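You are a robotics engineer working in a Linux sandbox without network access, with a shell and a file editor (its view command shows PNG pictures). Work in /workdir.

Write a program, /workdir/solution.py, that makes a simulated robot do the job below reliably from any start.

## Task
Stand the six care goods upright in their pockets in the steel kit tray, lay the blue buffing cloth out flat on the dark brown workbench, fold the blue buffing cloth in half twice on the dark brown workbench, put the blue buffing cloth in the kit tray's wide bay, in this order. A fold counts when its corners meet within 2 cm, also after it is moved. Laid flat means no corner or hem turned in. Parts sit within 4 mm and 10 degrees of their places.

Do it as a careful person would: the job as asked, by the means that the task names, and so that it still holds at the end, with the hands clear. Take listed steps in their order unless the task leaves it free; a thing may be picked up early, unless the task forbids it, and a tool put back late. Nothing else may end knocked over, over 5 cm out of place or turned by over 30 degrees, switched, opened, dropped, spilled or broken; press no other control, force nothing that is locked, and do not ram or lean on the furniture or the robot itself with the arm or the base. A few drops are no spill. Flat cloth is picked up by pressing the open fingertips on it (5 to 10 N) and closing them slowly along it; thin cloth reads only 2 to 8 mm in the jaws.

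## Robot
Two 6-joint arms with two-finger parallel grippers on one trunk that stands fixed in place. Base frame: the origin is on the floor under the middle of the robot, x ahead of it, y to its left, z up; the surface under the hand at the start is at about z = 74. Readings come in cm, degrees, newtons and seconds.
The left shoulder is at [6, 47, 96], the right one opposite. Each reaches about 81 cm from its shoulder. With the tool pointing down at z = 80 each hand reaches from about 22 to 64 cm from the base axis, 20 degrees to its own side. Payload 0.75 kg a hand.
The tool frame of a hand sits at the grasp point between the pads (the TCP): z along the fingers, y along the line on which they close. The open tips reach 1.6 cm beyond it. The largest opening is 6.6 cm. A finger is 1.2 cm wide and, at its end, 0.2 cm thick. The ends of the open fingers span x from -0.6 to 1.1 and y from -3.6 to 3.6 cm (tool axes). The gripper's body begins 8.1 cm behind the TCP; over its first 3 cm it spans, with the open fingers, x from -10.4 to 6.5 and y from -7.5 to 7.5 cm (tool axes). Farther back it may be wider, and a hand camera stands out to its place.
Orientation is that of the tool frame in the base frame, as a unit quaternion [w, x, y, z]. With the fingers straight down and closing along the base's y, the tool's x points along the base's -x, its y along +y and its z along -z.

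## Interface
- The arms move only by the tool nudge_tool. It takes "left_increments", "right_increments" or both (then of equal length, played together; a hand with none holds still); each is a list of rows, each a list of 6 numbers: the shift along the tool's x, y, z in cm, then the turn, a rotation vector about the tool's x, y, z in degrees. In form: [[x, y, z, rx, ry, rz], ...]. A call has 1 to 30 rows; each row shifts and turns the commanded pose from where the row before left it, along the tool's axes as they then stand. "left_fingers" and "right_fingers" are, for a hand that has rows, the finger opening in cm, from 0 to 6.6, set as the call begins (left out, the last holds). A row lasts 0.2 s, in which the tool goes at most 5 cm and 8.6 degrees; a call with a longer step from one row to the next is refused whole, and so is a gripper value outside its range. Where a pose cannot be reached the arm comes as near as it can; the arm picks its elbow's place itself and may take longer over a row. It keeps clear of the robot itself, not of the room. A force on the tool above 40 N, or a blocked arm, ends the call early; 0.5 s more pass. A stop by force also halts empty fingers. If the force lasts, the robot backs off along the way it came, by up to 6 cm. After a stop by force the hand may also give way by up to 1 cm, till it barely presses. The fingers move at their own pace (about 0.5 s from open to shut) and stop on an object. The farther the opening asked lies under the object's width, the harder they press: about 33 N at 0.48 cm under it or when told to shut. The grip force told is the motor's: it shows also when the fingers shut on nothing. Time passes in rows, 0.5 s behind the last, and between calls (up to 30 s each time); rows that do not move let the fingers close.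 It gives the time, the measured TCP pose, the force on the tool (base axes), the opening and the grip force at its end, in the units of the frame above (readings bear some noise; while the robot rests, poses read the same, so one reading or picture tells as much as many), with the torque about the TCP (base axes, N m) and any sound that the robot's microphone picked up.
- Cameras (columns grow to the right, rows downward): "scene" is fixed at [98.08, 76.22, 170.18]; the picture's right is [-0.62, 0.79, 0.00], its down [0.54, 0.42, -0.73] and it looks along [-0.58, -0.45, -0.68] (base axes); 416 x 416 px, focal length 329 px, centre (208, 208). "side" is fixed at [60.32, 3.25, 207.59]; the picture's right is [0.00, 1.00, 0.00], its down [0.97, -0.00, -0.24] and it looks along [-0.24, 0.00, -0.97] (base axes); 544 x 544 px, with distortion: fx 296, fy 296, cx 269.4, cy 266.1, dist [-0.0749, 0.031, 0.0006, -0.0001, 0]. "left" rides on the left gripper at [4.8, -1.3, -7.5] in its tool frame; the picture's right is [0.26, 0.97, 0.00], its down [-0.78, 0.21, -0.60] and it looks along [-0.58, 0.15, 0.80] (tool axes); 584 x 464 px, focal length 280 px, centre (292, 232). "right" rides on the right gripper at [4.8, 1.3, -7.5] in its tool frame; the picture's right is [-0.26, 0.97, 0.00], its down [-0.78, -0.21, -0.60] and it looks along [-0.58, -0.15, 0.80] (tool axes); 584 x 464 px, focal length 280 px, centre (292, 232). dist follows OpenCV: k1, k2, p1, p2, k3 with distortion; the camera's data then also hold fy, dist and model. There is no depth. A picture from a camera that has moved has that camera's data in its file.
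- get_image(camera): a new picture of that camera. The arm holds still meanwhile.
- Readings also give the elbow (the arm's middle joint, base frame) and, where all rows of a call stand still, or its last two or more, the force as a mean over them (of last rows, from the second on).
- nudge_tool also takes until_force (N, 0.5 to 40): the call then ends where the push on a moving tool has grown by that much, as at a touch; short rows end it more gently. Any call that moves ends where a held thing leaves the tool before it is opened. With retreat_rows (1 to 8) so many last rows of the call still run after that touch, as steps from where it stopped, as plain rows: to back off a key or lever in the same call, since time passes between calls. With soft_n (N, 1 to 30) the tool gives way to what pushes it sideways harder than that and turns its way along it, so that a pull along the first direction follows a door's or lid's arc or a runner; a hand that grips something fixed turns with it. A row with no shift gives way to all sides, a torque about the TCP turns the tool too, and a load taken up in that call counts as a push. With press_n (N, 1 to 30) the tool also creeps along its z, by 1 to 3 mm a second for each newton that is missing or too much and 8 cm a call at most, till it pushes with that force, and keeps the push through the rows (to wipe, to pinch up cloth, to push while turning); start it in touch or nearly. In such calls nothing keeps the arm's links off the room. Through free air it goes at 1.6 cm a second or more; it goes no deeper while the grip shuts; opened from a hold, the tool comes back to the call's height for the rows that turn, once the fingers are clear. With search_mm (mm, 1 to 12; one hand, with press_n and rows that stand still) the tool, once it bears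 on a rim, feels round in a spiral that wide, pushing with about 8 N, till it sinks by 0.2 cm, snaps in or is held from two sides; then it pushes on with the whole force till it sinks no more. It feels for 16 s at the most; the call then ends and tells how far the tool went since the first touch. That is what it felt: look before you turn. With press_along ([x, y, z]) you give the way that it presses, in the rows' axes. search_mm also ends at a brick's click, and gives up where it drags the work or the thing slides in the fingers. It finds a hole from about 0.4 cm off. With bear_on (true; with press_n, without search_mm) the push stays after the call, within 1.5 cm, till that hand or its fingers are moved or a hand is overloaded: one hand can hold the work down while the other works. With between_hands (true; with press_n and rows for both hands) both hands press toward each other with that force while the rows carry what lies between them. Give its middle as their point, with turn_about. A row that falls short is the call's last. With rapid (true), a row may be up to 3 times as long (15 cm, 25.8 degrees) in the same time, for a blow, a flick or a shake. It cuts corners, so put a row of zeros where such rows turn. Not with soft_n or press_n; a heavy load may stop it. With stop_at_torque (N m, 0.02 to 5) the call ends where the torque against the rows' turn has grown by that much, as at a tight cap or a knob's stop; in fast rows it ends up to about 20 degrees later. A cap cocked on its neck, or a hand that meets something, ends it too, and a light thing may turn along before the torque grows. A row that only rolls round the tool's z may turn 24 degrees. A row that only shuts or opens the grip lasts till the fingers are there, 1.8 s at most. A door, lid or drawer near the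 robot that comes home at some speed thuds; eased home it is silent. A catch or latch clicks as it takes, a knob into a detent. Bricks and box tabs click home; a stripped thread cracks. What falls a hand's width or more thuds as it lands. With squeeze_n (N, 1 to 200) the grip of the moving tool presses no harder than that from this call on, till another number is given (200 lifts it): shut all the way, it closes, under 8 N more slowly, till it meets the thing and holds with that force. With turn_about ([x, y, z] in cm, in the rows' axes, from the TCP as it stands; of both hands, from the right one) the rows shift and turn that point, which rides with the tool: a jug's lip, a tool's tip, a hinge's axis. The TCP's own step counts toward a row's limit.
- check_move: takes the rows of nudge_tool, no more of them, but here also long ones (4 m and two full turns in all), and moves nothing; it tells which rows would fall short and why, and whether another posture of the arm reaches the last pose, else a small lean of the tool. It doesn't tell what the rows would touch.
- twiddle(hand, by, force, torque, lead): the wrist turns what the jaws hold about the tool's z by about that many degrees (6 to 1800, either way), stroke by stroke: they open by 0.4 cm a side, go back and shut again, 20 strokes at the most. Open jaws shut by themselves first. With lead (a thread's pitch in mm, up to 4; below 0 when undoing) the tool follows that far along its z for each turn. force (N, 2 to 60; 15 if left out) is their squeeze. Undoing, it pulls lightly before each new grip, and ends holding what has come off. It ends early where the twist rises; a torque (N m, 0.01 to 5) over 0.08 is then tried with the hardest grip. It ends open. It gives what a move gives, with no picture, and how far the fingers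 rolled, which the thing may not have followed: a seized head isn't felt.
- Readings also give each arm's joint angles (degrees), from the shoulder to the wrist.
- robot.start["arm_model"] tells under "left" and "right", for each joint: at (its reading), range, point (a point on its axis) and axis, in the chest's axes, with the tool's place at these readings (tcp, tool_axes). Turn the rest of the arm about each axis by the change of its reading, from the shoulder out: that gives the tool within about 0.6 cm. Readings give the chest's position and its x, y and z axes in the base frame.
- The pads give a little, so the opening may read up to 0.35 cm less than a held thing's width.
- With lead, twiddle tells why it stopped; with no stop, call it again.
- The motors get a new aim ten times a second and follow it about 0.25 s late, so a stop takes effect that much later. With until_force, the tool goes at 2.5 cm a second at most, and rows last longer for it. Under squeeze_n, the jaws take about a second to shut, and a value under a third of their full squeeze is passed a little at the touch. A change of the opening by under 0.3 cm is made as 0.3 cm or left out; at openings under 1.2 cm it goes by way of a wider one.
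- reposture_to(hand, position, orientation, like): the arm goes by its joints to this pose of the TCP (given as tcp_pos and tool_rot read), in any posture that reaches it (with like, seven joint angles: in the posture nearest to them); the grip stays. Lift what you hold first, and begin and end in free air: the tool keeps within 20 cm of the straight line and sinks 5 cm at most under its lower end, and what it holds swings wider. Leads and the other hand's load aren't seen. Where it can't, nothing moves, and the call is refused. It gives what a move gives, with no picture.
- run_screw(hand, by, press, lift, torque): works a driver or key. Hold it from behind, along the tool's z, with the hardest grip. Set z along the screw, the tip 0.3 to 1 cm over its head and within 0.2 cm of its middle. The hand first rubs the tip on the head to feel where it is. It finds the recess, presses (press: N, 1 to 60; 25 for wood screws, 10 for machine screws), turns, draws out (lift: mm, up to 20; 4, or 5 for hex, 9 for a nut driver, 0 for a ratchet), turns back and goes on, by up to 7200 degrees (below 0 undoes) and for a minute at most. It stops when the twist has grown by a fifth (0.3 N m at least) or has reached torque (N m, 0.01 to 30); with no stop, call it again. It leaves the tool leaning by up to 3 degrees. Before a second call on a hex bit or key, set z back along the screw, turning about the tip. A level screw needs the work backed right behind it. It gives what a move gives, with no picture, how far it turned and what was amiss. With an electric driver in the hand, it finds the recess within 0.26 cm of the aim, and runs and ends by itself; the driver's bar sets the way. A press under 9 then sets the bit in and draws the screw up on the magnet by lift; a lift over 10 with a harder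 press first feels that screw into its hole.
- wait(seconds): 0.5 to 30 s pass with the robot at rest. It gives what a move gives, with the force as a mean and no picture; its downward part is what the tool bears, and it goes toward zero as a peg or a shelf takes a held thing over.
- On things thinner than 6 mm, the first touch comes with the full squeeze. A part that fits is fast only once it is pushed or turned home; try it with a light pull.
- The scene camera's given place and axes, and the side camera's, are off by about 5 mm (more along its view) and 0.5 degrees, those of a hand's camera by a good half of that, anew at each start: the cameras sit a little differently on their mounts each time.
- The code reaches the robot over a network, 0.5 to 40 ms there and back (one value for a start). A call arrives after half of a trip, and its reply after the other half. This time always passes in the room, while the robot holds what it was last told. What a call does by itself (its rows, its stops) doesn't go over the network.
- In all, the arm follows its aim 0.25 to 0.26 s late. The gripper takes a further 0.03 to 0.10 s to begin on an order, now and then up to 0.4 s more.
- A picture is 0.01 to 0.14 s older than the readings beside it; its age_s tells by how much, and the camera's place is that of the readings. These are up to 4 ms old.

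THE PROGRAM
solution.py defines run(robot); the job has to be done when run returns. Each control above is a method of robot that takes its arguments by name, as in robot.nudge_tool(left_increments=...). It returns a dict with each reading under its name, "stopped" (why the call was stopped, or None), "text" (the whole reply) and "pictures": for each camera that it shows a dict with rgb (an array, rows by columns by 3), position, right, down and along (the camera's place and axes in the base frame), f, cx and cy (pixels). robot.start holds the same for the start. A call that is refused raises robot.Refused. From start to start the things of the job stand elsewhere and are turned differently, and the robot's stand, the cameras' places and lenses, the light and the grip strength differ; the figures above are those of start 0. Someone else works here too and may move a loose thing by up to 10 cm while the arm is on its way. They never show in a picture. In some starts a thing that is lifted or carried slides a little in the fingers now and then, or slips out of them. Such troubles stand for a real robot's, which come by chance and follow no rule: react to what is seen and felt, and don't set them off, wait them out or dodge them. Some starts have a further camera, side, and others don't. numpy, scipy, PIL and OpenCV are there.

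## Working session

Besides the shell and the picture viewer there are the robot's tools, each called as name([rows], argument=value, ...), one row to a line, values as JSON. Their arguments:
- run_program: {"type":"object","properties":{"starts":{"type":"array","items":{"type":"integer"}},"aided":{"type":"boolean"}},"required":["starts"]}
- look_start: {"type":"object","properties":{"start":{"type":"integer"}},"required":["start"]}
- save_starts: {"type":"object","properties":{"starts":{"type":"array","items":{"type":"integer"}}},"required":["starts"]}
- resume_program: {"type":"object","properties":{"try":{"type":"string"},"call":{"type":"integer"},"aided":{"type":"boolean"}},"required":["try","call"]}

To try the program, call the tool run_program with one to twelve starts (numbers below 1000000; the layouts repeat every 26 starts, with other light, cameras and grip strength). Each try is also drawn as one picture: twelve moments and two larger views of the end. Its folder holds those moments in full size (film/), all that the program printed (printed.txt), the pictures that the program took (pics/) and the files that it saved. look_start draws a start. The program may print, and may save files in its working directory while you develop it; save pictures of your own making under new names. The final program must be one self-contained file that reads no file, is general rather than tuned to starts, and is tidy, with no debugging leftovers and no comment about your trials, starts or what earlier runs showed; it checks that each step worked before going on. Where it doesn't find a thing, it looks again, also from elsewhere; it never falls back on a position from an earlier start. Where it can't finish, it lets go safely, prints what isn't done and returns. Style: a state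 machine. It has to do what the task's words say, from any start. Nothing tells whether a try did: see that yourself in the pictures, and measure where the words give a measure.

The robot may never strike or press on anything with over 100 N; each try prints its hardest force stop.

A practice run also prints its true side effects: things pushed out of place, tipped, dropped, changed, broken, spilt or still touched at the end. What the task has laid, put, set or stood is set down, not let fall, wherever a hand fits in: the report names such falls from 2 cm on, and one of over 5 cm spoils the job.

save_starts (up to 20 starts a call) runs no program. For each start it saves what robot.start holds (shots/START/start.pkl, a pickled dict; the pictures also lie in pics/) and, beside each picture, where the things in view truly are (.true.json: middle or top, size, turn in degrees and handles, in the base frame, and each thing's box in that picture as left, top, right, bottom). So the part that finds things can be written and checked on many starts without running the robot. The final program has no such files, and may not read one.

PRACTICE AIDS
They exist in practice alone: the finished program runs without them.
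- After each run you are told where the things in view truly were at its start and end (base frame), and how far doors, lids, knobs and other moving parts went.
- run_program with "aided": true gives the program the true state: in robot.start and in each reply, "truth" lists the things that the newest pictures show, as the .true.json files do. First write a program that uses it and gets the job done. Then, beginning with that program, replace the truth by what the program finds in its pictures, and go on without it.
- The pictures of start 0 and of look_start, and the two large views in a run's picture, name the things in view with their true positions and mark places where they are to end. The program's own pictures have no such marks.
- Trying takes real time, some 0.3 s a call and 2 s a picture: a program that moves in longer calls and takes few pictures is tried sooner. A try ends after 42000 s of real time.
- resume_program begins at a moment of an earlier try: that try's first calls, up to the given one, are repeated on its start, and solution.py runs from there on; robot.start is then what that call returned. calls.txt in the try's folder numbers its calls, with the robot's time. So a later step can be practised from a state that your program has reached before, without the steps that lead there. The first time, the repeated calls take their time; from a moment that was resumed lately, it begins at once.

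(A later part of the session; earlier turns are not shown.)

```bash
cd /workdir && cat src/b_cam.py src/c_arm.py
```

```text
# ---------------------------------------------------------------- pictures

# Ranges of log(red / green), log(blue / green) and log brightness, each relative to the bench.
COLOURS = {"bench": ((-0.09, 0.09), (-0.09, 0.08), (-0.7, 0.55)),
           "red": ((0.55, 9), (-0.4, 0.3), (-9, 9)),
           "yellow": ((0.0, 0.45), (-9, -0.6), (-9, 9)),
           "green": ((-9, -0.27), (-0.8, -0.12), (-9, 9)),
           "pink": ((0.18, 0.55), (0.06, 0.4), (-9, 9)),
           "orange": ((0.31, 0.62), (-0.7, -0.22), (-9, 9)),
           "wood": ((0.08, 0.34), (-0.62, -0.22), (-9, 9)),
           "cream": ((-0.11, 0.1), (-0.32, -0.07), (0.3, 9)),
           "white": ((-0.18, 0.1), (-0.07, 0.16), (0.15, 9)),
           "blue": ((-9, -0.15), (0.14, 9), (-9, 9))}


class View:
    """A picture with its camera's pose (x right, y down, z along) and lens."""

    def __init__(self, picture):
        self.rgb = np.ascontiguousarray(picture["rgb"][:, :, :3], np.uint8)
        axes = np.column_stack([picture["right"], picture["down"], picture["along"]])
        self.pose = Pose(picture["position"], Rotation.from_matrix(axes).as_matrix())
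        self.focal = vec(picture["f"], picture.get("fy", picture["f"]))
        self.centre = vec(picture["cx"], picture["cy"]) - 0.5
        self.dist = np.array(picture["dist"], float) if "dist" in picture else None
        self.size = vec(self.rgb.shape[1], self.rgb.shape[0])
        self.hidden = np.zeros(self.rgb.shape[:2], np.uint8)
        self.smooth = cv2.GaussianBlur(self.rgb.astype(np.float32), (0, 0), 0.7) + 8
        self.shade = np.log(self.smooth.mean(2))
        red, green, blue = cv2.split(np.log(self.smooth))
        self.tint = np.dstack([red - green, blue - green, self.shade])
        clipped = 0.3 * np.clip((self.smooth - 245) / 12, 0, 1) * (self.smooth.min(2, keepdims=True) < 220)
        self.tint_bounds = [self.tint - np.dstack([clipped[..., 1], clipped[..., 1], 0 * self.shade]),
                            self.tint + np.dstack([clipped[..., 0], clipped[..., 2], 0 * self.shade])]
        self.bench_tint = vec(0.06, -0.02, 4.15)
        self.likenesses = {}
        self.blockers = []

    def likeness(self, colour):
        """How much each pixel looks like a colour, from 0 to 1."""
        if colour not in self.likenesses:
            low, high = (np.array(COLOURS[colour]).T + self.bench_tint).astype(np.float32)
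            least, most = self.tint_bounds
            inside = np.minimum(most - low, high - least) / np.float32((0.08, 0.08, 0.3))
            self.likenesses[colour] = np.clip(inside.min(2) + 0.5, 0, 1)
        return self.likenesses[colour]

    def measure_bench(self):
        """The bench's tint in this picture, or None if little of it shows."""
        pixels = self.project(Chart((30, -25), (58, 25), 1.0).points(BENCH))
        tints = sample(self.tint, pixels)[self.shows(pixels)]
        tints = tints[(np.abs(tints - vec(0.06, -0.02, 4.15)) < (0.17, 0.17, 0.7)).all(1)]
        return np.median(tints, axis=0) if len(tints) > 200 else None

    def pixels(self, local):
        """Pixels of points given in the camera's frame."""
        flat = local[..., :2] / np.maximum(local[..., 2:], 0.2)
        if self.dist is not None:
            k1, k2, p1, p2, k3 = self.dist
            flat = np.clip(flat, -1.5, 1.5)
            x, y = flat[..., 0], flat[..., 1]
            r2 = x * x + y * y
            gain = 1 + r2 * (k1 + r2 * (k2 + r2 * k3))
            flat = np.stack([x * gain + 2 * p1 * x * y + p2 * (r2 + 2 * x * x),
                             y * gain + 2 * p2 * x * y + p1 * (r2 + 2 * y * y)], -1)
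        return np.clip(flat * self.focal + self.centre, -2e4, 2e4)

    def project(self, points):
        return self.pixels(self.pose.local(points))

    def rays(self, pixels):
        flat = (np.asarray(pixels, float).reshape(-1, 2) - self.centre) / self.focal
        if self.dist is not None:
            flat = cv2.undistortPoints(flat[:, None], np.eye(3), self.dist)[:, 0]
        return np.column_stack([flat, np.ones(len(flat))]) @ self.pose.R.T

    def on_level(self, pixels, z):
        """Where the pixels' rays meet the level plane at height z."""
        rays = self.rays(pixels)
        return self.pose.p + rays * ((z - self.pose.p[2]) / np.minimum(rays[:, 2], -1e-3))[:, None]

    def frames(self, pixels, margin=2):
        return ((pixels >= margin) & (pixels <= self.size - 1 - margin)).all(-1)

    def shows(self, pixels, margin=2):
        """Which pixels lie in the picture and behind nothing that is known to be in the way."""
        index = np.clip(np.round(pixels), 0, self.size - 1).astype(int)
        return self.frames(pixels, margin) & (self.hidden[index[..., 1], index[..., 0]] == 0)

    def outline(self, points, grow=0):
        """Mask of the convex hull of the points."""
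        mask = np.zeros(self.rgb.shape[:2], np.uint8)
        local = self.pose.local(points)
        if (local[:, 2] > 0.2).any():
            hull = cv2.convexHull(np.round(self.pixels(local)).astype(np.int32))
            cv2.fillConvexPoly(mask, hull, 1)
            if grow:
                cv2.polylines(mask, [hull], True, 1, 2 * grow)
        return mask

    def hide(self, points, grow=3):
        """Note a convex body that stands in the way."""
        self.hidden = self.hidden | self.outline(points, grow)
        self.blockers = self.blockers + [spatial.ConvexHull(points).equations]

    def covered(self, points):
        """Which points lie behind one of the bodies that are known to be in the way."""
        covered = np.zeros(len(points), bool)
        for faces in self.blockers:
            outside = faces[:, :3] @ self.pose.p + faces[:, 3]
            rate = (points - self.pose.p) @ faces[:, :3].T + 1e-9
            enters = np.where(rate < 0, -outside / rate, 0).max(1)
            covered |= enters < np.where(rate > 0, -outside / rate, 1).min(1).clip(None, 1)
        return covered

    def normals(self, points, tangents, outward):
        """Pixels of edge points, and the edges' unit normals in the picture on the side of `outward`."""
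        pixels = self.project(points)
        along = self.project(points + 0.05 * tangents) - pixels
        normals = np.column_stack([-along[:, 1], along[:, 0]])
        side = ((self.project(points + 0.05 * outward) - pixels) * normals).sum(1)
        return pixels, normals * (np.sign(side) / (np.linalg.norm(normals, axis=1) + 1e-9))[:, None]


class Chart:
    """A level raster in some frame: columns along its x, rows along its y."""

    def __init__(self, low, high, cell, frame=None):
        self.low, self.cell = np.array(low, float), cell
        self.frame = frame or Pose(np.zeros(3), np.eye(3))
        self.xy = np.stack(np.meshgrid(np.arange(low[0], high[0], cell), np.arange(low[1], high[1], cell)), -1)
        self.shape = self.xy.shape[:2]

    def points(self, z):
        return self.frame.apply(np.dstack([self.xy, np.full(self.shape, z)]))

    def cells(self, points):
        return (np.asarray(points, float)[..., :2] - self.low) / self.cell

    def places(self, cells):
        return self.low + np.asarray(cells, float) * self.cell

    def polygon(self, points):
        mask = np.zeros(self.shape, np.uint8)
        return cv2.fillPoly(mask, [np.round(self.cells(points) * 16).astype(np.int32)], 1, shift=4)


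def sample(image, pixels):
    """Values of an image at an array of pixels, interpolated."""
    pixels = np.asarray(pixels, np.float32)
    grid = pixels.reshape(-1, pixels.shape[-2], 2)
    values = cv2.remap(image, grid, None, cv2.INTER_LINEAR, borderMode=cv2.BORDER_CONSTANT)
    return values.reshape(pixels.shape[:-1] + image.shape[2:])


def profiles(image, pixels, normals, reach):
    """Values across edges at half-pixel steps, averaged a little along them."""
    steps = np.arange(-reach, reach + 0.01, 0.5)
    across = pixels[:, None] + steps[None, :, None] * normals[:, None]
    along = normals[:, None, ::-1] * vec(1, -1)
    return steps, sum(sample(image, across + k * along) for k in (-1, 0, 1)) / 3


def peaks(steps, strength, least, ample, weights=None):
    """For each row, the offset of its clearest peak near the middle, and whether it has one."""
    inner = strength[:, 1:-1]
    is_peak = (inner >= strength[:, :-2]) & (inner > strength[:, 2:]) & (inner > least)
    score = np.where(is_peak, np.minimum(inner, ample) * np.exp(-0.5 * (steps[1:-1] / steps[-1]) ** 2), 0)
    around = np.clip(score.argmax(1)[:, None] + 1 + np.arange(-3, 4), 0, len(steps) - 1)
    share = np.take_along_axis(np.maximum(strength if weights is None else weights, 0), around, 1) ** 2
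    return (share * steps[around]).sum(1) / (share.sum(1) + 1e-12), score.max(1) > 0


def robust_fit(misses, start, sureness, rounds=4):
    """Minimise misses(x), scaled to unit noise, under a prior of zero mean and information `sureness`.

    Returns x, the misses at x and the information that they carry."""
    x = np.array(start, float)
    for _ in range(rounds):
        miss = misses(x)
        slope = np.column_stack([(misses(x + step) - miss) / 0.01 for step in 0.01 * np.eye(len(x))])
        weighted = slope.T / (1 + miss ** 2)
        information = weighted @ slope
        x -= np.linalg.solve(information + sureness, weighted @ miss + sureness @ x)
    return x, misses(x), information


def spread(*deviations):
    """Information matrix of independent errors."""
    return np.diag(1.0 / np.array(deviations, float) ** 2)


# ---------------------------------------------------------------- arms

class Trouble(Exception):
    """A step did not go as planned; the job looks again and decides anew."""


class Slip(Trouble):
    """A call ended early: what was held left the hand, or the hand met something."""


def box_points(xs, ys, zs):
    return np.array([(x, y, z) for x in xs for y in ys for z in zs], float)


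def finger_points(side, opening):
    """Corners of one finger in the tool frame."""
    sections = ((TIP, -0.25, 0.95, 0.0, 0.2), (-3.1, -1.85, 1.9, 0.3, 2.2), (-5.9, -2.8, 2.7, 0.3, 2.4))
    return np.vstack([box_points((x0, x1), (side * (opening / 2 + y0), side * (opening / 2 + y1)), (z,))
                      for z, x0, x1, y0, y1 in sections])


GRIPPER = np.vstack([finger_points(-1, OPEN), finger_points(1, OPEN),
                     box_points((-10.4, 6.5), (-7.5, 7.5), (-8.1, -11.1))])


def finger_edges(opening):
    """Points on the fingertips' outline as the hand's camera sees it: points, tangents, outward directions."""
    rows = []
    for side in (-1, 1):
        y = opening / 2 + 0.013
        for start, along, length, outward in (
                (vec(0.855, side * y, TIP), vec(-1, 0, 0), 1.015, vec(0, -side, 0)),
                (vec(-0.16, side * y, TIP), vec(-0.341, side * 0.089, -1), 4.5, vec(0, -side, 0)),
                (vec(0.855, side * (y + 0.153), TIP), vec(0.202, side * 0.427, -1), 3.5, vec(1, 0, 0))):
            rows += [(start + along * length * share, unit(along), outward) for share in np.linspace(0.15, 0.85, 14)]
    return [np.array(column) for column in zip(*rows)]


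class Arm:
    """One arm: where it is read, where it truly is, and what to command to bring it somewhere.

    `errors` are the calibrated faults of the chain from the base to the camera: six joint offsets,
    the last link's shift and turn, and the base's shift and tilt."""

    ERROR_SPREAD = vec(1.2, 0.8, 0.5, 3, 3, 3, 0.3, 0.3, 0.4, 0.35, 0.35, 0.35, 0.9, 0.9, 0.4, 0.7, 0.7)
    JOINT_MARGIN = vec(5, 0.7, 5, 5, 5, 5)
    JOINT_PLAY = vec(0.08, 0.08, 0.08, 0.2, 0.25, 0.3)

    def __init__(self, side, start):
        self.side = side
        self.sign = 1 if side == "left" else -1
        chest = Pose(start["chest position"], Rotation.from_matrix(np.array(start["chest axes"]).T).as_matrix())
        self.model = Kinematics(start["arm_model"][side], chest)
        self.shoulder = self.model.shoulder
        self.note(start)
        self.given_mount = self.read.inverse() @ View(start["pictures"][side]).pose
        self.mount = self.given_mount
        self.errors = np.zeros(len(self.ERROR_SPREAD))
        self.command, self.aim, self.goal = self.read, self.q.copy(), self.q.copy()
        self.drift = np.zeros(6)
        self.give = np.column_stack([(0, 0.16, 0.19, 0.5, 0.5, 0), (0.24, 0.55, 0.45, 0.17, 0.15, 0.23)])
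        self.give_doubt = [np.diag(vec(sag, 0.15) ** 2) for sag in (0.01, 0.04, 0.04, 0.3, 0.3, 0.01)]

    def note(self, reply):
        self.read = Pose(reply[self.side + "_tcp_pos"], from_quaternion(reply[self.side + "_tool_rot"]))
        joints = np.array(reply[self.side + "_joint angles"])[self.model.used]
        finer = self.model.inverse(self.read, joints)
        self.q = finer if finer is not None and np.abs(finer - joints).max() < 0.5 else joints
        self.force = np.array(reply[self.side + "_wrist_force"], float)
        self.opening = reply[self.side + "_opening"]
        self.grip = reply[self.side + "_gripper_force"]

    # true poses

    def base_fault(self, errors):
        tilt = turn([errors[15], errors[16], 0.0])
        return Pose(errors[12:15] + self.shoulder - tilt @ self.shoulder, tilt)

    def camera_at(self, q, errors=None):
        """The camera's true pose at joint readings q, and its twist for a unit of each error."""
        errors = self.errors if errors is None else errors
        tool, points, axes = self.model.chain(q + errors[:6])
        camera = tool @ self.given_mount.moved(errors[6:12])
        spin = lambda axes, about: np.vstack([np.radians(np.cross(axes, camera.p - about)).T, axes.T])
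        slide = lambda axes: np.vstack([axes.T, np.zeros((3, 3))])
        slope = np.hstack([spin(axes, points), slide(tool.R.T), spin(tool.R.T, camera.p),
                           slide(np.eye(3)), spin(np.eye(3)[:2], self.shoulder)])
        return self.base_fault(errors) @ camera, slope

    def last_link(self):
        return self.given_mount.moved(self.errors[6:12]) @ self.mount.inverse()

    def tool_at(self, q):
        return self.base_fault(self.errors) @ self.model.forward(q + self.errors[:6]) @ self.last_link()

    @property
    def tool(self):
        return self.tool_at(self.q)

    def joints_for(self, pose, seed=None):
        """Joint readings at which the tool truly stands at `pose`, or None if that is out of easy reach."""
        plain = self.base_fault(self.errors).inverse() @ pose @ self.last_link().inverse()
        q = self.model.solve(plain, (self.goal if seed is None else seed) + self.errors[:6])
        if q is None:
            return None
        q = q - self.errors[:6]
        low, high = self.model.limits.T + np.outer((1, -1), self.JOINT_MARGIN)
        easy = (q > low).all() and (q < high).all() and q[2] > 18 and q[4] > 8 and abs(q[3]) < 110
        return q if easy else None

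    def viewpoints(self, point, distances, clear=85.0):
        """Joints at which the camera looks at a point from behind the fingers, the nearest and steepest first."""
        outward = heading(point - self.shoulder)
        for distance, yaw, lean in itertools.product(distances, (0, -50, 50, -100, 100), (0, 12, 24, -15)):
            R = pointing_down(outward + yaw, lean)
            tool = Pose(point - R @ self.mount.apply(distance * unit((0, -0.28, 1))), R)
            q = self.joints_for(tool, np.zeros(6))
            if q is not None and tool.apply(GRIPPER)[:, 2].min() > clear and tool.p[0] > 22:
                yield q

    # sag and friction

    def loads(self, q):
        """Rough gravity torque on each joint."""
        tool, points, axes = self.model.chain(q)
        masses = ((0.8, (points[1] + points[2]) / 2, 1), (0.6, (points[2] + points[4]) / 2, 2),
                  (0.9, points[4] + (tool.p - points[4]) * 0.42 - tool.R[:, 0], 5))
        torque = np.zeros(6)
        for mass, centre, last in masses:
            lever = np.cross(centre - points[:last + 1], UP)
            torque[:last + 1] -= 0.0981 * mass * (lever * axes[:last + 1]).sum(1)
        return torque

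    def aim_for(self, q, drift):
        """Joint command that brings the joints to q, when they last moved the way of `drift` (-1 to 1)."""
        return q - self.give[:, 0] * self.loads(q) + self.give[:, 1] * drift

    def learn_give(self, moved):
        """Refine sag and friction from where the joints came to rest in free air."""
        loads = self.loads(self.q)
        for i in np.flatnonzero(moved & (np.abs(self.drift) > 0.95)):
            feature = vec(loads[i], -self.drift[i])
            doubt = self.give_doubt[i]
            gain = doubt @ feature / (feature @ doubt @ feature + 0.25 ** 2)
            self.give[i] += gain * np.clip(self.q[i] - self.aim[i] - self.give[i] @ feature, -0.8, 0.8)
            self.give_doubt[i] = doubt - np.outer(gain, feature @ doubt)

    def row_to(self, aim):
        """The row that takes the command to the joint aim."""
        pose = self.model.forward(aim)
        step = self.command.inverse() @ pose
        self.command, self.aim = pose, aim
        return [float(v) for v in (*step.p, *turn_of(step.R))]

    def rows_along(self, joints):
        rows = []
        for q in joints:
            self.drift = np.clip(self.drift + (q - self.goal) / 0.15, -1, 1)
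            self.goal = q
            rows.append(self.row_to(self.aim_for(q, self.drift)))
        return rows

    def line(self, poses, step, count=None, seed=None):
        """Joints along straight lines from the present goal through the poses, or None."""
        q = self.goal if seed is None else seed
        here, joints = self.tool_at(q), []
        for pose in poses:
            pieces = count or self.pieces(here, pose, step)
            for share in np.arange(1, pieces + 1) / pieces:
                q, before = self.joints_for(here.toward(pose, share), q), q
                if q is None or np.abs(q - before).max() > 40:
                    return None
                joints.append(q)
            here = pose
        return joints

    @staticmethod
    def pieces(here, there, step):
        twist = here.twist_to(there)
        return max(1, int(np.ceil(max(norm(twist[:3]) / step, norm(twist[3:]) / min(7.0, 3.5 * step)))))

    def sweep(self, q, seed=None):
        """Joints along a straight line in joint space, in steps that a row allows."""
        start = self.goal if seed is None else seed
        probes = [self.model.forward(start + (q - start) * share) for share in np.linspace(0, 1, 7)]
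        count = 6 * max(norm(a.twist_to(b)[:3]) / 3.8 for a, b in zip(probes, probes[1:]))
        count = int(np.ceil(max(count, 6 * max(norm(a.twist_to(b)[3:]) / 7 for a, b in zip(probes, probes[1:])), 1)))
        return [start + (q - start) * share for share in np.arange(1, count + 1) / count]


class Body:
    """The robot: moves of one or both arms, grips and pictures."""

    def __init__(self, robot):
        self.robot = robot
        self.left, self.right = Arm("left", robot.start), Arm("right", robot.start)
        self.arms = (self.left, self.right)
        self.fixed_cameras = [name for name in ("side", "scene") if name in robot.start["pictures"]]
        self.bench_tints = {}

    def other(self, arm):
        return self.right if arm is self.left else self.left

    def note(self, reply):
        for arm in self.arms:
            arm.note(reply)

    def synchronise(self, arm, lift=0.0):
        """Make the command a known pose again, close to where the arm stands."""
        for rise in (lift, lift + 1.5, lift + 4.0):
            q = arm.model.inverse(arm.read.shifted(rise * UP), arm.q)
            if q is None:
                continue
            aim = arm.aim_for(q, np.zeros(6))
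            pose = arm.model.forward(aim)
            like = np.insert(aim, 2, 0.0).tolist()
            try:
                self.note(self.robot.reposture_to(hand=arm.side, position=pose.p.tolist(),
                                                  orientation=to_quaternion(pose.R), like=like))
            except self.robot.Refused:
                continue
            arm.command, arm.aim, arm.goal, arm.drift = pose, aim, q, np.zeros(6)
            return
        arm.goal, arm.drift = arm.q.copy(), np.zeros(6)
        arm.aim = arm.aim_for(arm.q, arm.drift)
        arm.command = arm.model.forward(arm.aim)

    def send(self, rows, fingers=None, **options):
        """Play rows, given for each arm, together; raises Slip if a call ends early."""
        length = max(len(own) for own in rows.values())
        for first in range(0, length, 30):
            call = dict(options)
            for arm, own in rows.items():
                call[arm.side + "_increments"] = (own + [[0.0] * 6] * (length - len(own)))[first:first + 30]
                if fingers is not None:
                    call[arm.side + "_fingers"] = float(fingers)
            try:
                reply = self.robot.nudge_tool(**call)
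                self.note(reply)
                stopped = reply["stopped"] or next((key for key in reply if "out of reach" in key), None)
            except self.robot.Refused as refusal:
                stopped = str(refusal)
            if stopped:
                for arm in rows:
                    self.synchronise(arm, 0.5)
                raise Slip(stopped)

    def follow(self, joints, fingers=None, free=True):
        """Take each arm along its list of joint readings."""
        before = {arm: arm.q for arm in joints}
        self.send({arm: arm.rows_along(path) for arm, path in joints.items()}, fingers)
        if free:
            for arm in joints:
                arm.learn_give(np.abs(arm.q - before[arm]) > 1.5)

    def move(self, arm, poses, step=3.0, fingers=None, free=True):
        """Take the tool along straight lines through the poses."""
        joints = arm.line(poses, step)
        if joints is None:
            raise Trouble("the %s hand cannot go there" % arm.side)
        self.follow({arm: joints}, fingers, free)

    def move_both(self, poses, step=3.0, fingers=None, free=True):
        """Take several tools along straight lines through their poses, in step with each other."""
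        joints = {arm: [arm.goal] for arm in poses}
        for stage in zip(*poses.values()):
            count = max(arm.pieces(arm.tool_at(joints[arm][-1]), pose, step) for arm, pose in zip(poses, stage))
            for arm, pose in zip(poses, stage):
                part = arm.line([pose], step, count, joints[arm][-1])
                if part is None:
                    raise Trouble("the %s hand cannot go there" % arm.side)
                joints[arm] += part
        self.follow({arm: path[1:] for arm, path in joints.items()}, fingers, free)

    def travel(self, arm, q, clear=87.0, fingers=None):
        """Swing the arm by its joints to q, raising it on the way so that the gripper stays above `clear`."""
        lowest = lambda joints: arm.tool_at(joints).apply(GRIPPER)[:, 2].min()
        clear = min(clear, lowest(arm.goal) - 0.3, lowest(q) - 0.3)
        for raised in (0, 6, 12, 18, 26, 36):
            middle = (arm.goal + q) / 2 - vec(0, raised, 0, 0, 0, 0)
            path = arm.sweep(middle) + arm.sweep(q, middle) if raised else arm.sweep(q)
            if min(lowest(joints) for joints in path) >= clear:
                break
        self.follow({arm: path}, fingers)

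    def park(self, arm):
        """Take the hand up and out to its own side."""
        pose = Pose(vec(24, 66 * arm.sign, 106), pointing_down(45 * arm.sign))
        if norm(arm.tool.p - pose.p) > 5:
            self.rise(arm)
            self.travel(arm, arm.joints_for(pose, np.zeros(6)))

    def rise(self, arm, clear=85.0):
        """Lift the hand straight up until the whole gripper is above `clear`."""
        tool = arm.tool_at(arm.goal)
        lacking = clear - tool.apply(GRIPPER)[:, 2].min()
        if lacking > 0.5:
            joints = arm.line([tool.shifted(lacking * UP)], 2.5) or arm.sweep(arm.goal - vec(0, lacking * 1.2, 0, 0, 0, 0))
            self.follow({arm: joints}, free=False)

    def settle(self, arms, tolerance, tries=4):
        """Work against friction until each tool is within `tolerance` of its goal."""
        for _ in range(tries):
            rows = {}
            for arm in arms:
                miss = arm.goal - arm.q
                if norm(arm.tool.apply([0, 0, 3]) - arm.tool_at(arm.goal).apply([0, 0, 3])) > tolerance:
                    turned = (np.abs(miss) > 0.12) & (miss * arm.drift < 0)
                    wanted = np.where(turned, np.sign(miss), arm.drift)
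                    aim = arm.aim + np.clip(miss, -3, 3) * 0.9 + 0.6 * arm.give[:, 1] * (wanted - arm.drift)
                    arm.drift = wanted
                    rows[arm] = [arm.row_to(aim)]
            if not rows:
                return
            self.send(rows)

    def fingers(self, arms, opening, **options):
        """Open or shut the fingers, with the joints eased first so that the jolt does not move them on."""
        for arm in arms:
            arm.drift = np.zeros(6)
        self.send({arm: [arm.row_to(arm.aim_for(arm.goal, arm.drift))] for arm in arms})
        self.send({arm: [[0.0] * 6] for arm in arms}, opening, **options)

    def wait(self, seconds):
        self.note(self.robot.wait(seconds=seconds))

    def picture(self, camera):
        view = View(self.robot.get_image(camera=camera)["pictures"][camera])
        tints = self.bench_tints.setdefault(camera, [])
        if len(tints) < 12:
            tints += [tint for tint in [view.measure_bench()] if tint is not None]
        if tints:
            view.bench_tint = np.median(tints, axis=0)
        return view

    def look(self, arm):
        """A picture from a hand's camera at its calibrated pose, with the fingers masked."""
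        view = self.picture(arm.side)
        view.q = arm.q.copy()
        view.pose = arm.camera_at(arm.q)[0]
        tool = arm.tool
        for side in (-1, 1):
            view.hide(tool.apply(finger_points(side, arm.opening)), 18 if arm.mount is arm.given_mount else 6)
        return view


def fit_mount(arm, views):
    """The camera's true place on the gripper, from the open fingers' outline in several pictures."""
    view = copy.copy(views[0])
    brightest = np.percentile([v.shade for v in views], 80, axis=0).astype(np.float32)
    points, tangents, outward = finger_edges(OPEN)
    fault = np.zeros(6)
    for reach in (24, 14, 8, 4, 3):
        view.pose = arm.given_mount.moved(fault)
        pixels, normals = view.normals(points, tangents, outward)
        steps, values = profiles(brightest, pixels, normals, reach + 1)
        offsets, found = peaks(steps[1:-1], values[:, 2:] - values[:, :-2], 0.05, 0.4, np.diff(np.exp(values))[:, 1:])
        edges = pixels + offsets[:, None] * normals

        def misses(x):
            seen = view.pixels(arm.given_mount.moved(x).local(points))
            return ((seen - edges) * normals).sum(1)[found] / (reach / 4)

        fault = robust_fit(misses, fault, spread(0.3, 0.3, 0.4, 0.3, 0.3, 0.3))[0]
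    return arm.given_mount.moved(fault)
```

```bash
cd /workdir && cat src/f_plan.py
```

```text
# ---------------------------------------------------------------- what stands where, and how to move it

BIN_TOP, HEAP_TOP = 86.0, 80.0
PLATE_FRONT, PLATE_TOP = 18.3, 84.0


@functools.lru_cache(maxsize=None)
def gripper_cloud(opening):
    """Points all over the gripper and the wrist, in the tool frame."""
    parts = [box_points(np.linspace(-10.4, 6.5, 12), np.linspace(-7.5, 7.5, 11), (-8.1,)),
             box_points((-10.4, 6.5), np.linspace(-7.5, 7.5, 11), (-9.6, -11.1)),
             round_points(*[(4.5, z) for z in (-14, -17, -20, -23)])[::3]]
    for side in (-1, 1):
        sections = finger_points(side, opening).reshape(3, 4, 3)
        for a, b in zip(sections, sections[1:]):
            corners = np.linspace(a, b, 8)
            parts += [corners.reshape(-1, 3), ((corners[:, :2] + corners[:, 2:]) / 2).reshape(-1, 3)]
    return np.vstack(parts)


def distance_chart(mask):
    """For each cell of the bench's chart, the distance in cm to the nearest cell of the mask."""
    return np.minimum(cv2.distanceTransform((~mask).astype(np.uint8), cv2.DIST_L2, 3) * BENCH_CHART.cell, 99)


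def on_chart(chart, points):
    """Values of a chart of the bench under the points."""
    index = np.clip(np.round(BENCH_CHART.cells(points)), 0, np.array(BENCH_CHART.shape[::-1]) - 1).astype(int)
    return chart[index[..., 1], index[..., 0]]


class World:
    """What is known to stand on the bench."""

    def __init__(self, tray):
        self.tray, self.tray_doubt = tray, np.zeros((3, 3))
        self.things = []
        self.bare = np.zeros(BENCH_CHART.shape, bool)
        self.to_bin = self.to_cloth = distance_chart(self.bare)

    def chart(self, views):
        """Note where the bench is bare, and where the bin and the cloth are."""
        self.bare = np.any([bench_grain(view)[1] > 0 for view in views], axis=0)
        points = BENCH_CHART.points(BENCH)

        def covered_by(colour):
            seen = np.any([(sample(view.likeness(colour), view.project(points)) > 0.5) & view.shows(view.project(points))
                           for view in views], axis=0)
            return cv2.morphologyEx((seen & ~self.bare).astype(np.uint8), cv2.MORPH_OPEN, np.ones((7, 7), np.uint8)) > 0

        self.to_bin = distance_chart(covered_by("orange")) - 2.5
        self.to_cloth = distance_chart(covered_by("blue") & (ndimage.binary_fill_holes(
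            cv2.morphologyEx(self.bare.astype(np.uint8), cv2.MORPH_CLOSE, np.ones((25, 25), np.uint8)))))

    def tray_touched(self, by=1.0):
        self.tray_doubt = self.tray_doubt + np.diag((by * vec(0.3, 0.3, 1.0)) ** 2)

    def move_tray(self, tray):
        for thing in self.things:
            if thing.pocket is not None:
                thing.pose = tray @ self.tray.inverse() @ thing.pose
        self.tray = tray

    def track_tray(self, view):
        """Fit a hand's view to the tray, and move the tray by its likely share of the misfit.

        Returns the tray as it stands relative to that camera and how unsure its pockets' place is, or None."""
        view, read = copy.copy(view), view.pose
        for thing in self.things:
            if thing.pocket is not None:
                view.hide(thing.points, 4)
        goods = np.max([view.likeness(colour) for colour in ("red", "yellow", "green", "pink", "blue")], axis=0) > 0.7
        view.hidden = view.hidden | cv2.dilate(cv2.erode(goods.astype(np.uint8), np.ones((5, 5))), np.ones((15, 15)))
        lever = -np.column_stack([np.eye(6)[:, :2], np.append(np.radians(np.cross(UP, read.p - self.tray.p)), UP)])
        scatter = np.linalg.inv(spread(0.2, 0.2, 0.15, 0.4, 0.4, 0.4)) + lever @ self.tray_doubt @ lever.T
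        fits = []
        for shift in [np.zeros(3)] + [0.6 * direction(angle) for angle in range(0, 360, 60)]:
            view.pose = read
            share, information = fit_view(view, self.tray.shifted(shift), np.linalg.inv(scatter), (12, 8, 5, 3, 3))
            fits.append((share - 0.05 * norm(shift), shift, view.pose, information))
            if share > 0.85:
                break
        share, shift, pose, information = max(fits, key=lambda fit: fit[0])
        P('  tray share %.2f' % share, len(fits), len(visible_edges(view, self.tray)[0]), shift, read.twist_to(pose))
        if share < 0.68:
            return None
        seen = read @ pose.inverse() @ self.tray.shifted(shift)
        x, y, yaw = self.tray_doubt @ lever.T @ np.linalg.solve(scatter, read.twist_to(pose))
        noise = np.linalg.inv(information + 1e-3 * np.eye(6))
        self.tray_doubt = self.tray_doubt - self.tray_doubt @ lever.T @ np.linalg.solve(scatter + noise, lever @ self.tray_doubt)
        self.move_tray(self.tray.moved(vec(x + shift[0], y + shift[1], 0, 0, 0, yaw)))
        swing = np.hstack([np.eye(3), np.radians(np.cross(np.eye(3), seen.apply((STRIP, 0, FOAM)) - read.p)).T])[:2]
        return seen, np.sqrt(np.trace(swing @ np.linalg.inv(np.linalg.inv(scatter) + information) @ swing.T))

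    @staticmethod
    def on_bench(point):
        return 14 < point[0] < 88 and -60 < point[1] < 84

    def level_at(self, point):
        """The height of the surface under a point."""
        x, y, _ = self.tray.local(point)
        return BENCH if abs(x) > TRAY_HALF[0] or abs(y) > TRAY_HALF[1] else FOAM if x < STRIP_EDGE else FLOOR

    def pocket_pose(self, number, yaw=0.0):
        return Pose(np.append(POCKETS[number][1], FLOOR), about_z(yaw))

    def in_pocket(self, number, checked=False):
        return Thing(KINDS[POCKETS[number][0]], self.tray @ self.pocket_pose(number), number, checked)

    def gaps(self, points, without=None):
        """The least distance of the points from each thing that is in the way."""
        local = self.tray.local(points)
        walls = np.maximum(np.abs((np.abs(local[:, :2]) - TRAY_HALF + 0.2).max(1)) - 0.2, local[:, 2] - RIM)
        foam = solid_distances(local - vec(STRIP, 0, BENCH), vec(3.55, 12, FOAM - BENCH))
        gaps = [points[:, 2] - BENCH, walls, foam, np.maximum(points[:, 0] - PLATE_FRONT, points[:, 2] - PLATE_TOP),
                np.maximum(on_chart(self.to_bin, points), points[:, 2] - BIN_TOP),
                np.maximum(on_chart(self.to_cloth, points), points[:, 2] - HEAP_TOP) + 0.3]
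        return np.array([gap.min() for gap in gaps + [t.distances(points) for t in self.things if t is not without]])

    def carrying_path(self, start, end, cloud, without):
        """Poses from start to end, each as low as lets the cloud pass over everything."""
        twist = start.twist_to(end)
        shares = np.linspace(0, 1, int(max(norm(twist[:3]) / 1.5, norm(twist[3:]) / 8)) + 3)
        poses, rises = [start.toward(end, share) for share in shares], []
        for pose in poses:
            points = pose.apply(cloud)
            rises.append(next((rise for rise in range(14) if self.gaps(points + rise * UP, without).min() > 1.0), 14))
        rises = ndimage.maximum_filter1d(rises, 3)
        steps = np.abs(np.subtract.outer(range(len(poses)), range(len(poses))))
        return [pose.shifted(rise * UP) for pose, rise in zip(poses, (rises - 1.2 * steps).max(1))]


def entry_poses(kind, way, steepness):
    """Poses that take a thing into its pocket, relative to its seat: tilted, it dips the corner that lies
    toward heading `way` in, leans it against the walls there, and rights itself along them."""
    toward = np.sign(direction(way).round(3)) if kind.symmetry else direction(way)
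    corner = toward * kind.size / 2
    slope = steepness * toward * np.minimum((0.6 if kind.symmetry else 0.8) / kind.size, 0.27)
    dip = 0.6 * steepness
    poses = []
    for tilt, inward, depth in ((1, -0.25, -0.7), (1, -0.25, dip), (1, 0.22, dip), (0, 0.18, 1.0)):
        R = turn(tilt * np.degrees(np.arctan(norm(slope))) * np.cross(UP, unit(slope)))
        poses.append(Pose(corner - R @ corner + inward * toward + (FOAM - FLOOR - depth) * UP, R))
    return poses


class Transfer:
    """One way to move a thing: with which arm and grasp (the tool in the thing's frame), and where to.

    Fingers that close `askew` to the thing's faces turn it by that much."""

    def __init__(self, arm, thing, tool, width, askew):
        self.arm, self.thing, self.width, self.askew = arm, thing, width, askew
        self.approach = thing.pose.inverse() @ tool
        self.grasp = Pose(thing.pose.p, about_z(askew) @ thing.pose.R).inverse() @ tool
        self.wide, self.loose = min(OPEN, width + 2.6 + abs(askew) / 15), min(OPEN, width + 0.8)
        self.target = self.pocket = self.joints = None
        self.cost = 0.0

    def standoff(self, tool):
        """The tool lifted until its fingertips are above the thing."""
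        points = (tool @ self.grasp.inverse()).apply(self.thing.kind.points)
        return tool.shifted((points[:, 2].max() + 1.5 - tool.apply(finger_points(1, 0))[:, 2].min()) * UP)

    def way_in(self):
        """The tool high above the thing, just above it, and at the grasp."""
        tool = self.thing.pose @ self.approach
        standoff = self.standoff(tool)
        return standoff.shifted(max(85 - standoff.apply(GRIPPER)[:, 2].min(), 0) * UP), standoff, tool

    def viewpoint(self, blank):
        """Joints near the way in from which the hand's camera sees the whole thing."""
        arm, view = self.arm, copy.copy(blank)
        for q in itertools.chain([arm.joints_for(self.way_in()[0], self.joints)], arm.viewpoints(self.thing.middle, (23, 27, 32, 38))):
            if q is not None:
                view.pose = arm.camera_at(q)[0]
                if view.frames(view.project(self.thing.points), 25).all():
                    return q
        raise Trouble("the %s cannot be seen from nearby" % self.thing.kind.name)

    def station(self, world, tool, opening, headroom=8):
        """Joints and cost of having the hand at a pose, or None where it cannot come or does not fit."""
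        q = self.arm.joints_for(tool, np.zeros(6))
        if q is None or abs(q[5]) > 160 or self.arm.joints_for(tool.shifted(headroom * UP), q) is None:
            return None
        gaps = world.gaps(tool.apply(gripper_cloud(opening)), self.thing)
        if gaps.min() < 0.12:
            return None
        strain = 0.1 * max(30 - q[2], 0) + 0.1 * max(22 - q[4], 0) + 0.5 * max(q[1] - 65, 0)
        return q, 3 * (np.maximum(1.3 - gaps, 0) ** 2).sum() + strain

    def path(self, world, start, end, held):
        cloud = np.vstack([gripper_cloud(self.width), held.apply(self.thing.kind.points[::2])])
        return world.carrying_path(start, end, cloud, self.thing)

    def to(self, world, target, pocket=None):
        """This transfer ending at a target pose, or None."""
        station = self.station(world, target @ self.grasp, self.loose if pocket is not None else self.wide)
        if station is None:
            return None
        transfer = copy.copy(self)
        transfer.target, transfer.pocket = target, pocket
        transfer.cost += station[1] + norm(turn_of(target.R @ self.thing.pose.R.T)) / 150
        return transfer

    def entries(self, world, held):
        """The ways into the pocket that the hand has room for, the best first."""
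        kind, found = self.thing.kind, []
        for way, steepness in itertools.product(range(45, 405, 90 if kind.symmetry else 45), (1.0, 0.7, 0.4)):
            poses = entry_poses(kind, way, steepness)
            stations = [self.station(world, self.target @ pose @ held.inverse(), self.width, 0) for pose in poses]
            if all(stations):
                found.append((max(cost for _, cost in stations) + 12 * (1 - steepness), poses))
        return [poses for _, poses in sorted(found, key=lambda entry: entry[0])]

    def passable(self, world):
        start, end = (tool.shifted(3.2 * UP) for tool in (self.thing.pose @ self.approach, self.target @ self.grasp))
        joints = self.arm.line(self.path(world, start, end, self.grasp.inverse()), 3.0, seed=self.joints)
        return joints is not None and all(q[4] > 11 and abs(q[3]) < 100 for q in joints)


def grasps(world, arm, thing, leans, askews=(0,), stretch=0.0):
    """The transfers that can take a thing up as it stands or lies, the easiest first.

    At a `stretch` of 1 the fingertips take it high up and at its near end."""
    kind, axes = thing.kind, thing.pose.R
    if not kind.symmetry and abs(axes[2, 2]) > 0.7:
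        outward = heading(thing.middle - arm.shoulder)
        closings, askews = [(outward + yaw, kind.size[0]) for yaw in range(0, 360, 15)], (0,)
    else:
        level = [(np.cross(axes[:, 2], UP), kind.size[0])] if not kind.symmetry else \
            [(axes[:, i], kind.size[i]) for i in (0, 1) if abs(axes[2, i]) < 0.4]
        closings = [(heading(axis) + side, width) for axis, width in level for side in (-90, 90)]
    found = []
    for (yaw, width), lean, askew in itertools.product(closings, leans, askews):
        if askew and width > 3:
            continue
        pad = thing.pose.apply(kind.grip * UP) if thing.upright else thing.middle
        pad[2] = max(pad[2], thing.points[:, 2].min() + 1.6)
        R = pointing_down(yaw + askew, lean)
        length = np.abs(direction(yaw) @ axes) @ kind.size if kind.symmetry else 0.0
        nearer = max(length / 2 - 1.0 - 0.3 * width * abs(np.tan(np.radians(askew))), 0)
        pad += stretch * ((kind.high_grip - kind.grip) * UP * thing.upright - nearer * direction(yaw) - 0.35 * R[:, 2])
        tool = Pose(pad - R @ PAD, R)
        transfer = Transfer(arm, thing, tool, width, askew)
        station = transfer.station(world, tool, transfer.wide)
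        if station is not None:
            transfer.joints, transfer.lean = station[0], lean
            transfer.cost = station[1] + abs(lean) / 12 + abs(askew) / 5 + 3.0 * (width > 5.2) + abs(station[0][5]) / 200
            found.append(transfer)
    return sorted(found, key=lambda transfer: transfer.cost)


def cheapest(world, transfers):
    ranked = sorted((transfer for transfer in transfers if transfer), key=lambda transfer: transfer.cost)
    return next((transfer for transfer in ranked[:12] if transfer.passable(world)), None)


def plan_stowing(world, arm, thing):
    """A transfer that takes a standing thing straight to a free pocket of its kind, or None."""
    taken = [other.pocket for other in world.things if other is not thing]
    pockets = [n for n, pocket in enumerate(POCKETS) if pocket[0] == thing.kind.name and n not in taken]
    if not thing.upright:
        return None
    return cheapest(world, [grasp.to(world, world.tray @ world.pocket_pose(n, yaw), n)
                            for grasp in grasps(world, arm, thing, (0, 10, 20))[:8] for n in pockets
                            for yaw in range(0, 360, thing.kind.symmetry or 45)])


def free_spots(world, thing, home, limit):
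    """Places on the bench with room for a thing and within `limit` of `home`, the handiest first."""
    roomy = distance_chart(~ndimage.binary_closing(world.bare, iterations=4))
    spots = []
    for xy in box_points(np.arange(28, 78, 2.0), np.arange(-25, 72, 2.0), (0,))[:, :2]:
        reach, way = norm(xy - home), norm(xy - thing.middle[:2])
        if reach < limit:
            gap = world.gaps(np.append(xy, BENCH + 2)[None], thing)[1:].min()
            room = min(gap, on_chart(roomy, xy) + 2)
            if room > 6 or (way < 7 and gap > 4.5):
                spots.append((max(reach - 53, 0) + max(28 - reach, 0) + 0.5 * max(10 - room, 0) + way / 15, xy))
    return [xy for _, xy in sorted(spots, key=lambda spot: spot[0])]


def plan_standing(world, options, home, limit=np.inf):
    """A transfer with one of these grasps that stands their thing on the bench near `home`, or None."""
    thing = options[0].thing
    upended = np.eye(3) if thing.pose.R[2, 2] > -0.5 else turn((0, 90, 0))
    for xy in free_spots(world, thing, home, limit)[:120]:
        transfer = cheapest(world, [
            grasp.to(world, resting(thing.kind, about_z(yaw + heading(thing.pose.R[:, 0])) @ upended, xy).pose)
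            for grasp in options if norm(xy - grasp.arm.shoulder[:2]) < 76 for yaw in range(0, 360, 15)])
        if transfer:
            return transfer
    return None


def plan_staging(world, arms, thing, stretch):
    """A transfer that stands a thing where the left hand takes it more easily, or None."""
    home = arms[0].shoulder[:2]
    options = [grasp for arm in arms
               for grasp in grasps(world, arm, thing, (-45, -30, 0, 15, 25, 30, 35, 40, 44, 48, 51, 54, 57, 60),
                                   (0, -15, 15, -28, 28, -38, 38) if thing.upright else (0,), stretch)[:6 if thing.upright else 16]]
    limit = max(norm(thing.middle[:2] - home) - 1.5, 56) if thing.upright else np.inf
    return plan_standing(world, options, home, limit) if options else None


def plan_next(world, arms, things):
    """The next transfer: straight into a pocket if that can be done, else to a better place on the bench."""
    nearest = sorted(things, key=lambda thing: norm(thing.middle - arms[0].shoulder))
    lowest = sorted(nearest, key=lambda thing: thing.kind.size[2])
    plans = itertools.chain((plan_stowing(world, arms[0], thing) for thing in lowest),
                            (plan_staging(world, arms, thing, stretch) for stretch in (0, 0.5, 1) for thing in nearest))
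    return next((plan for plan in plans if plan), None)
```

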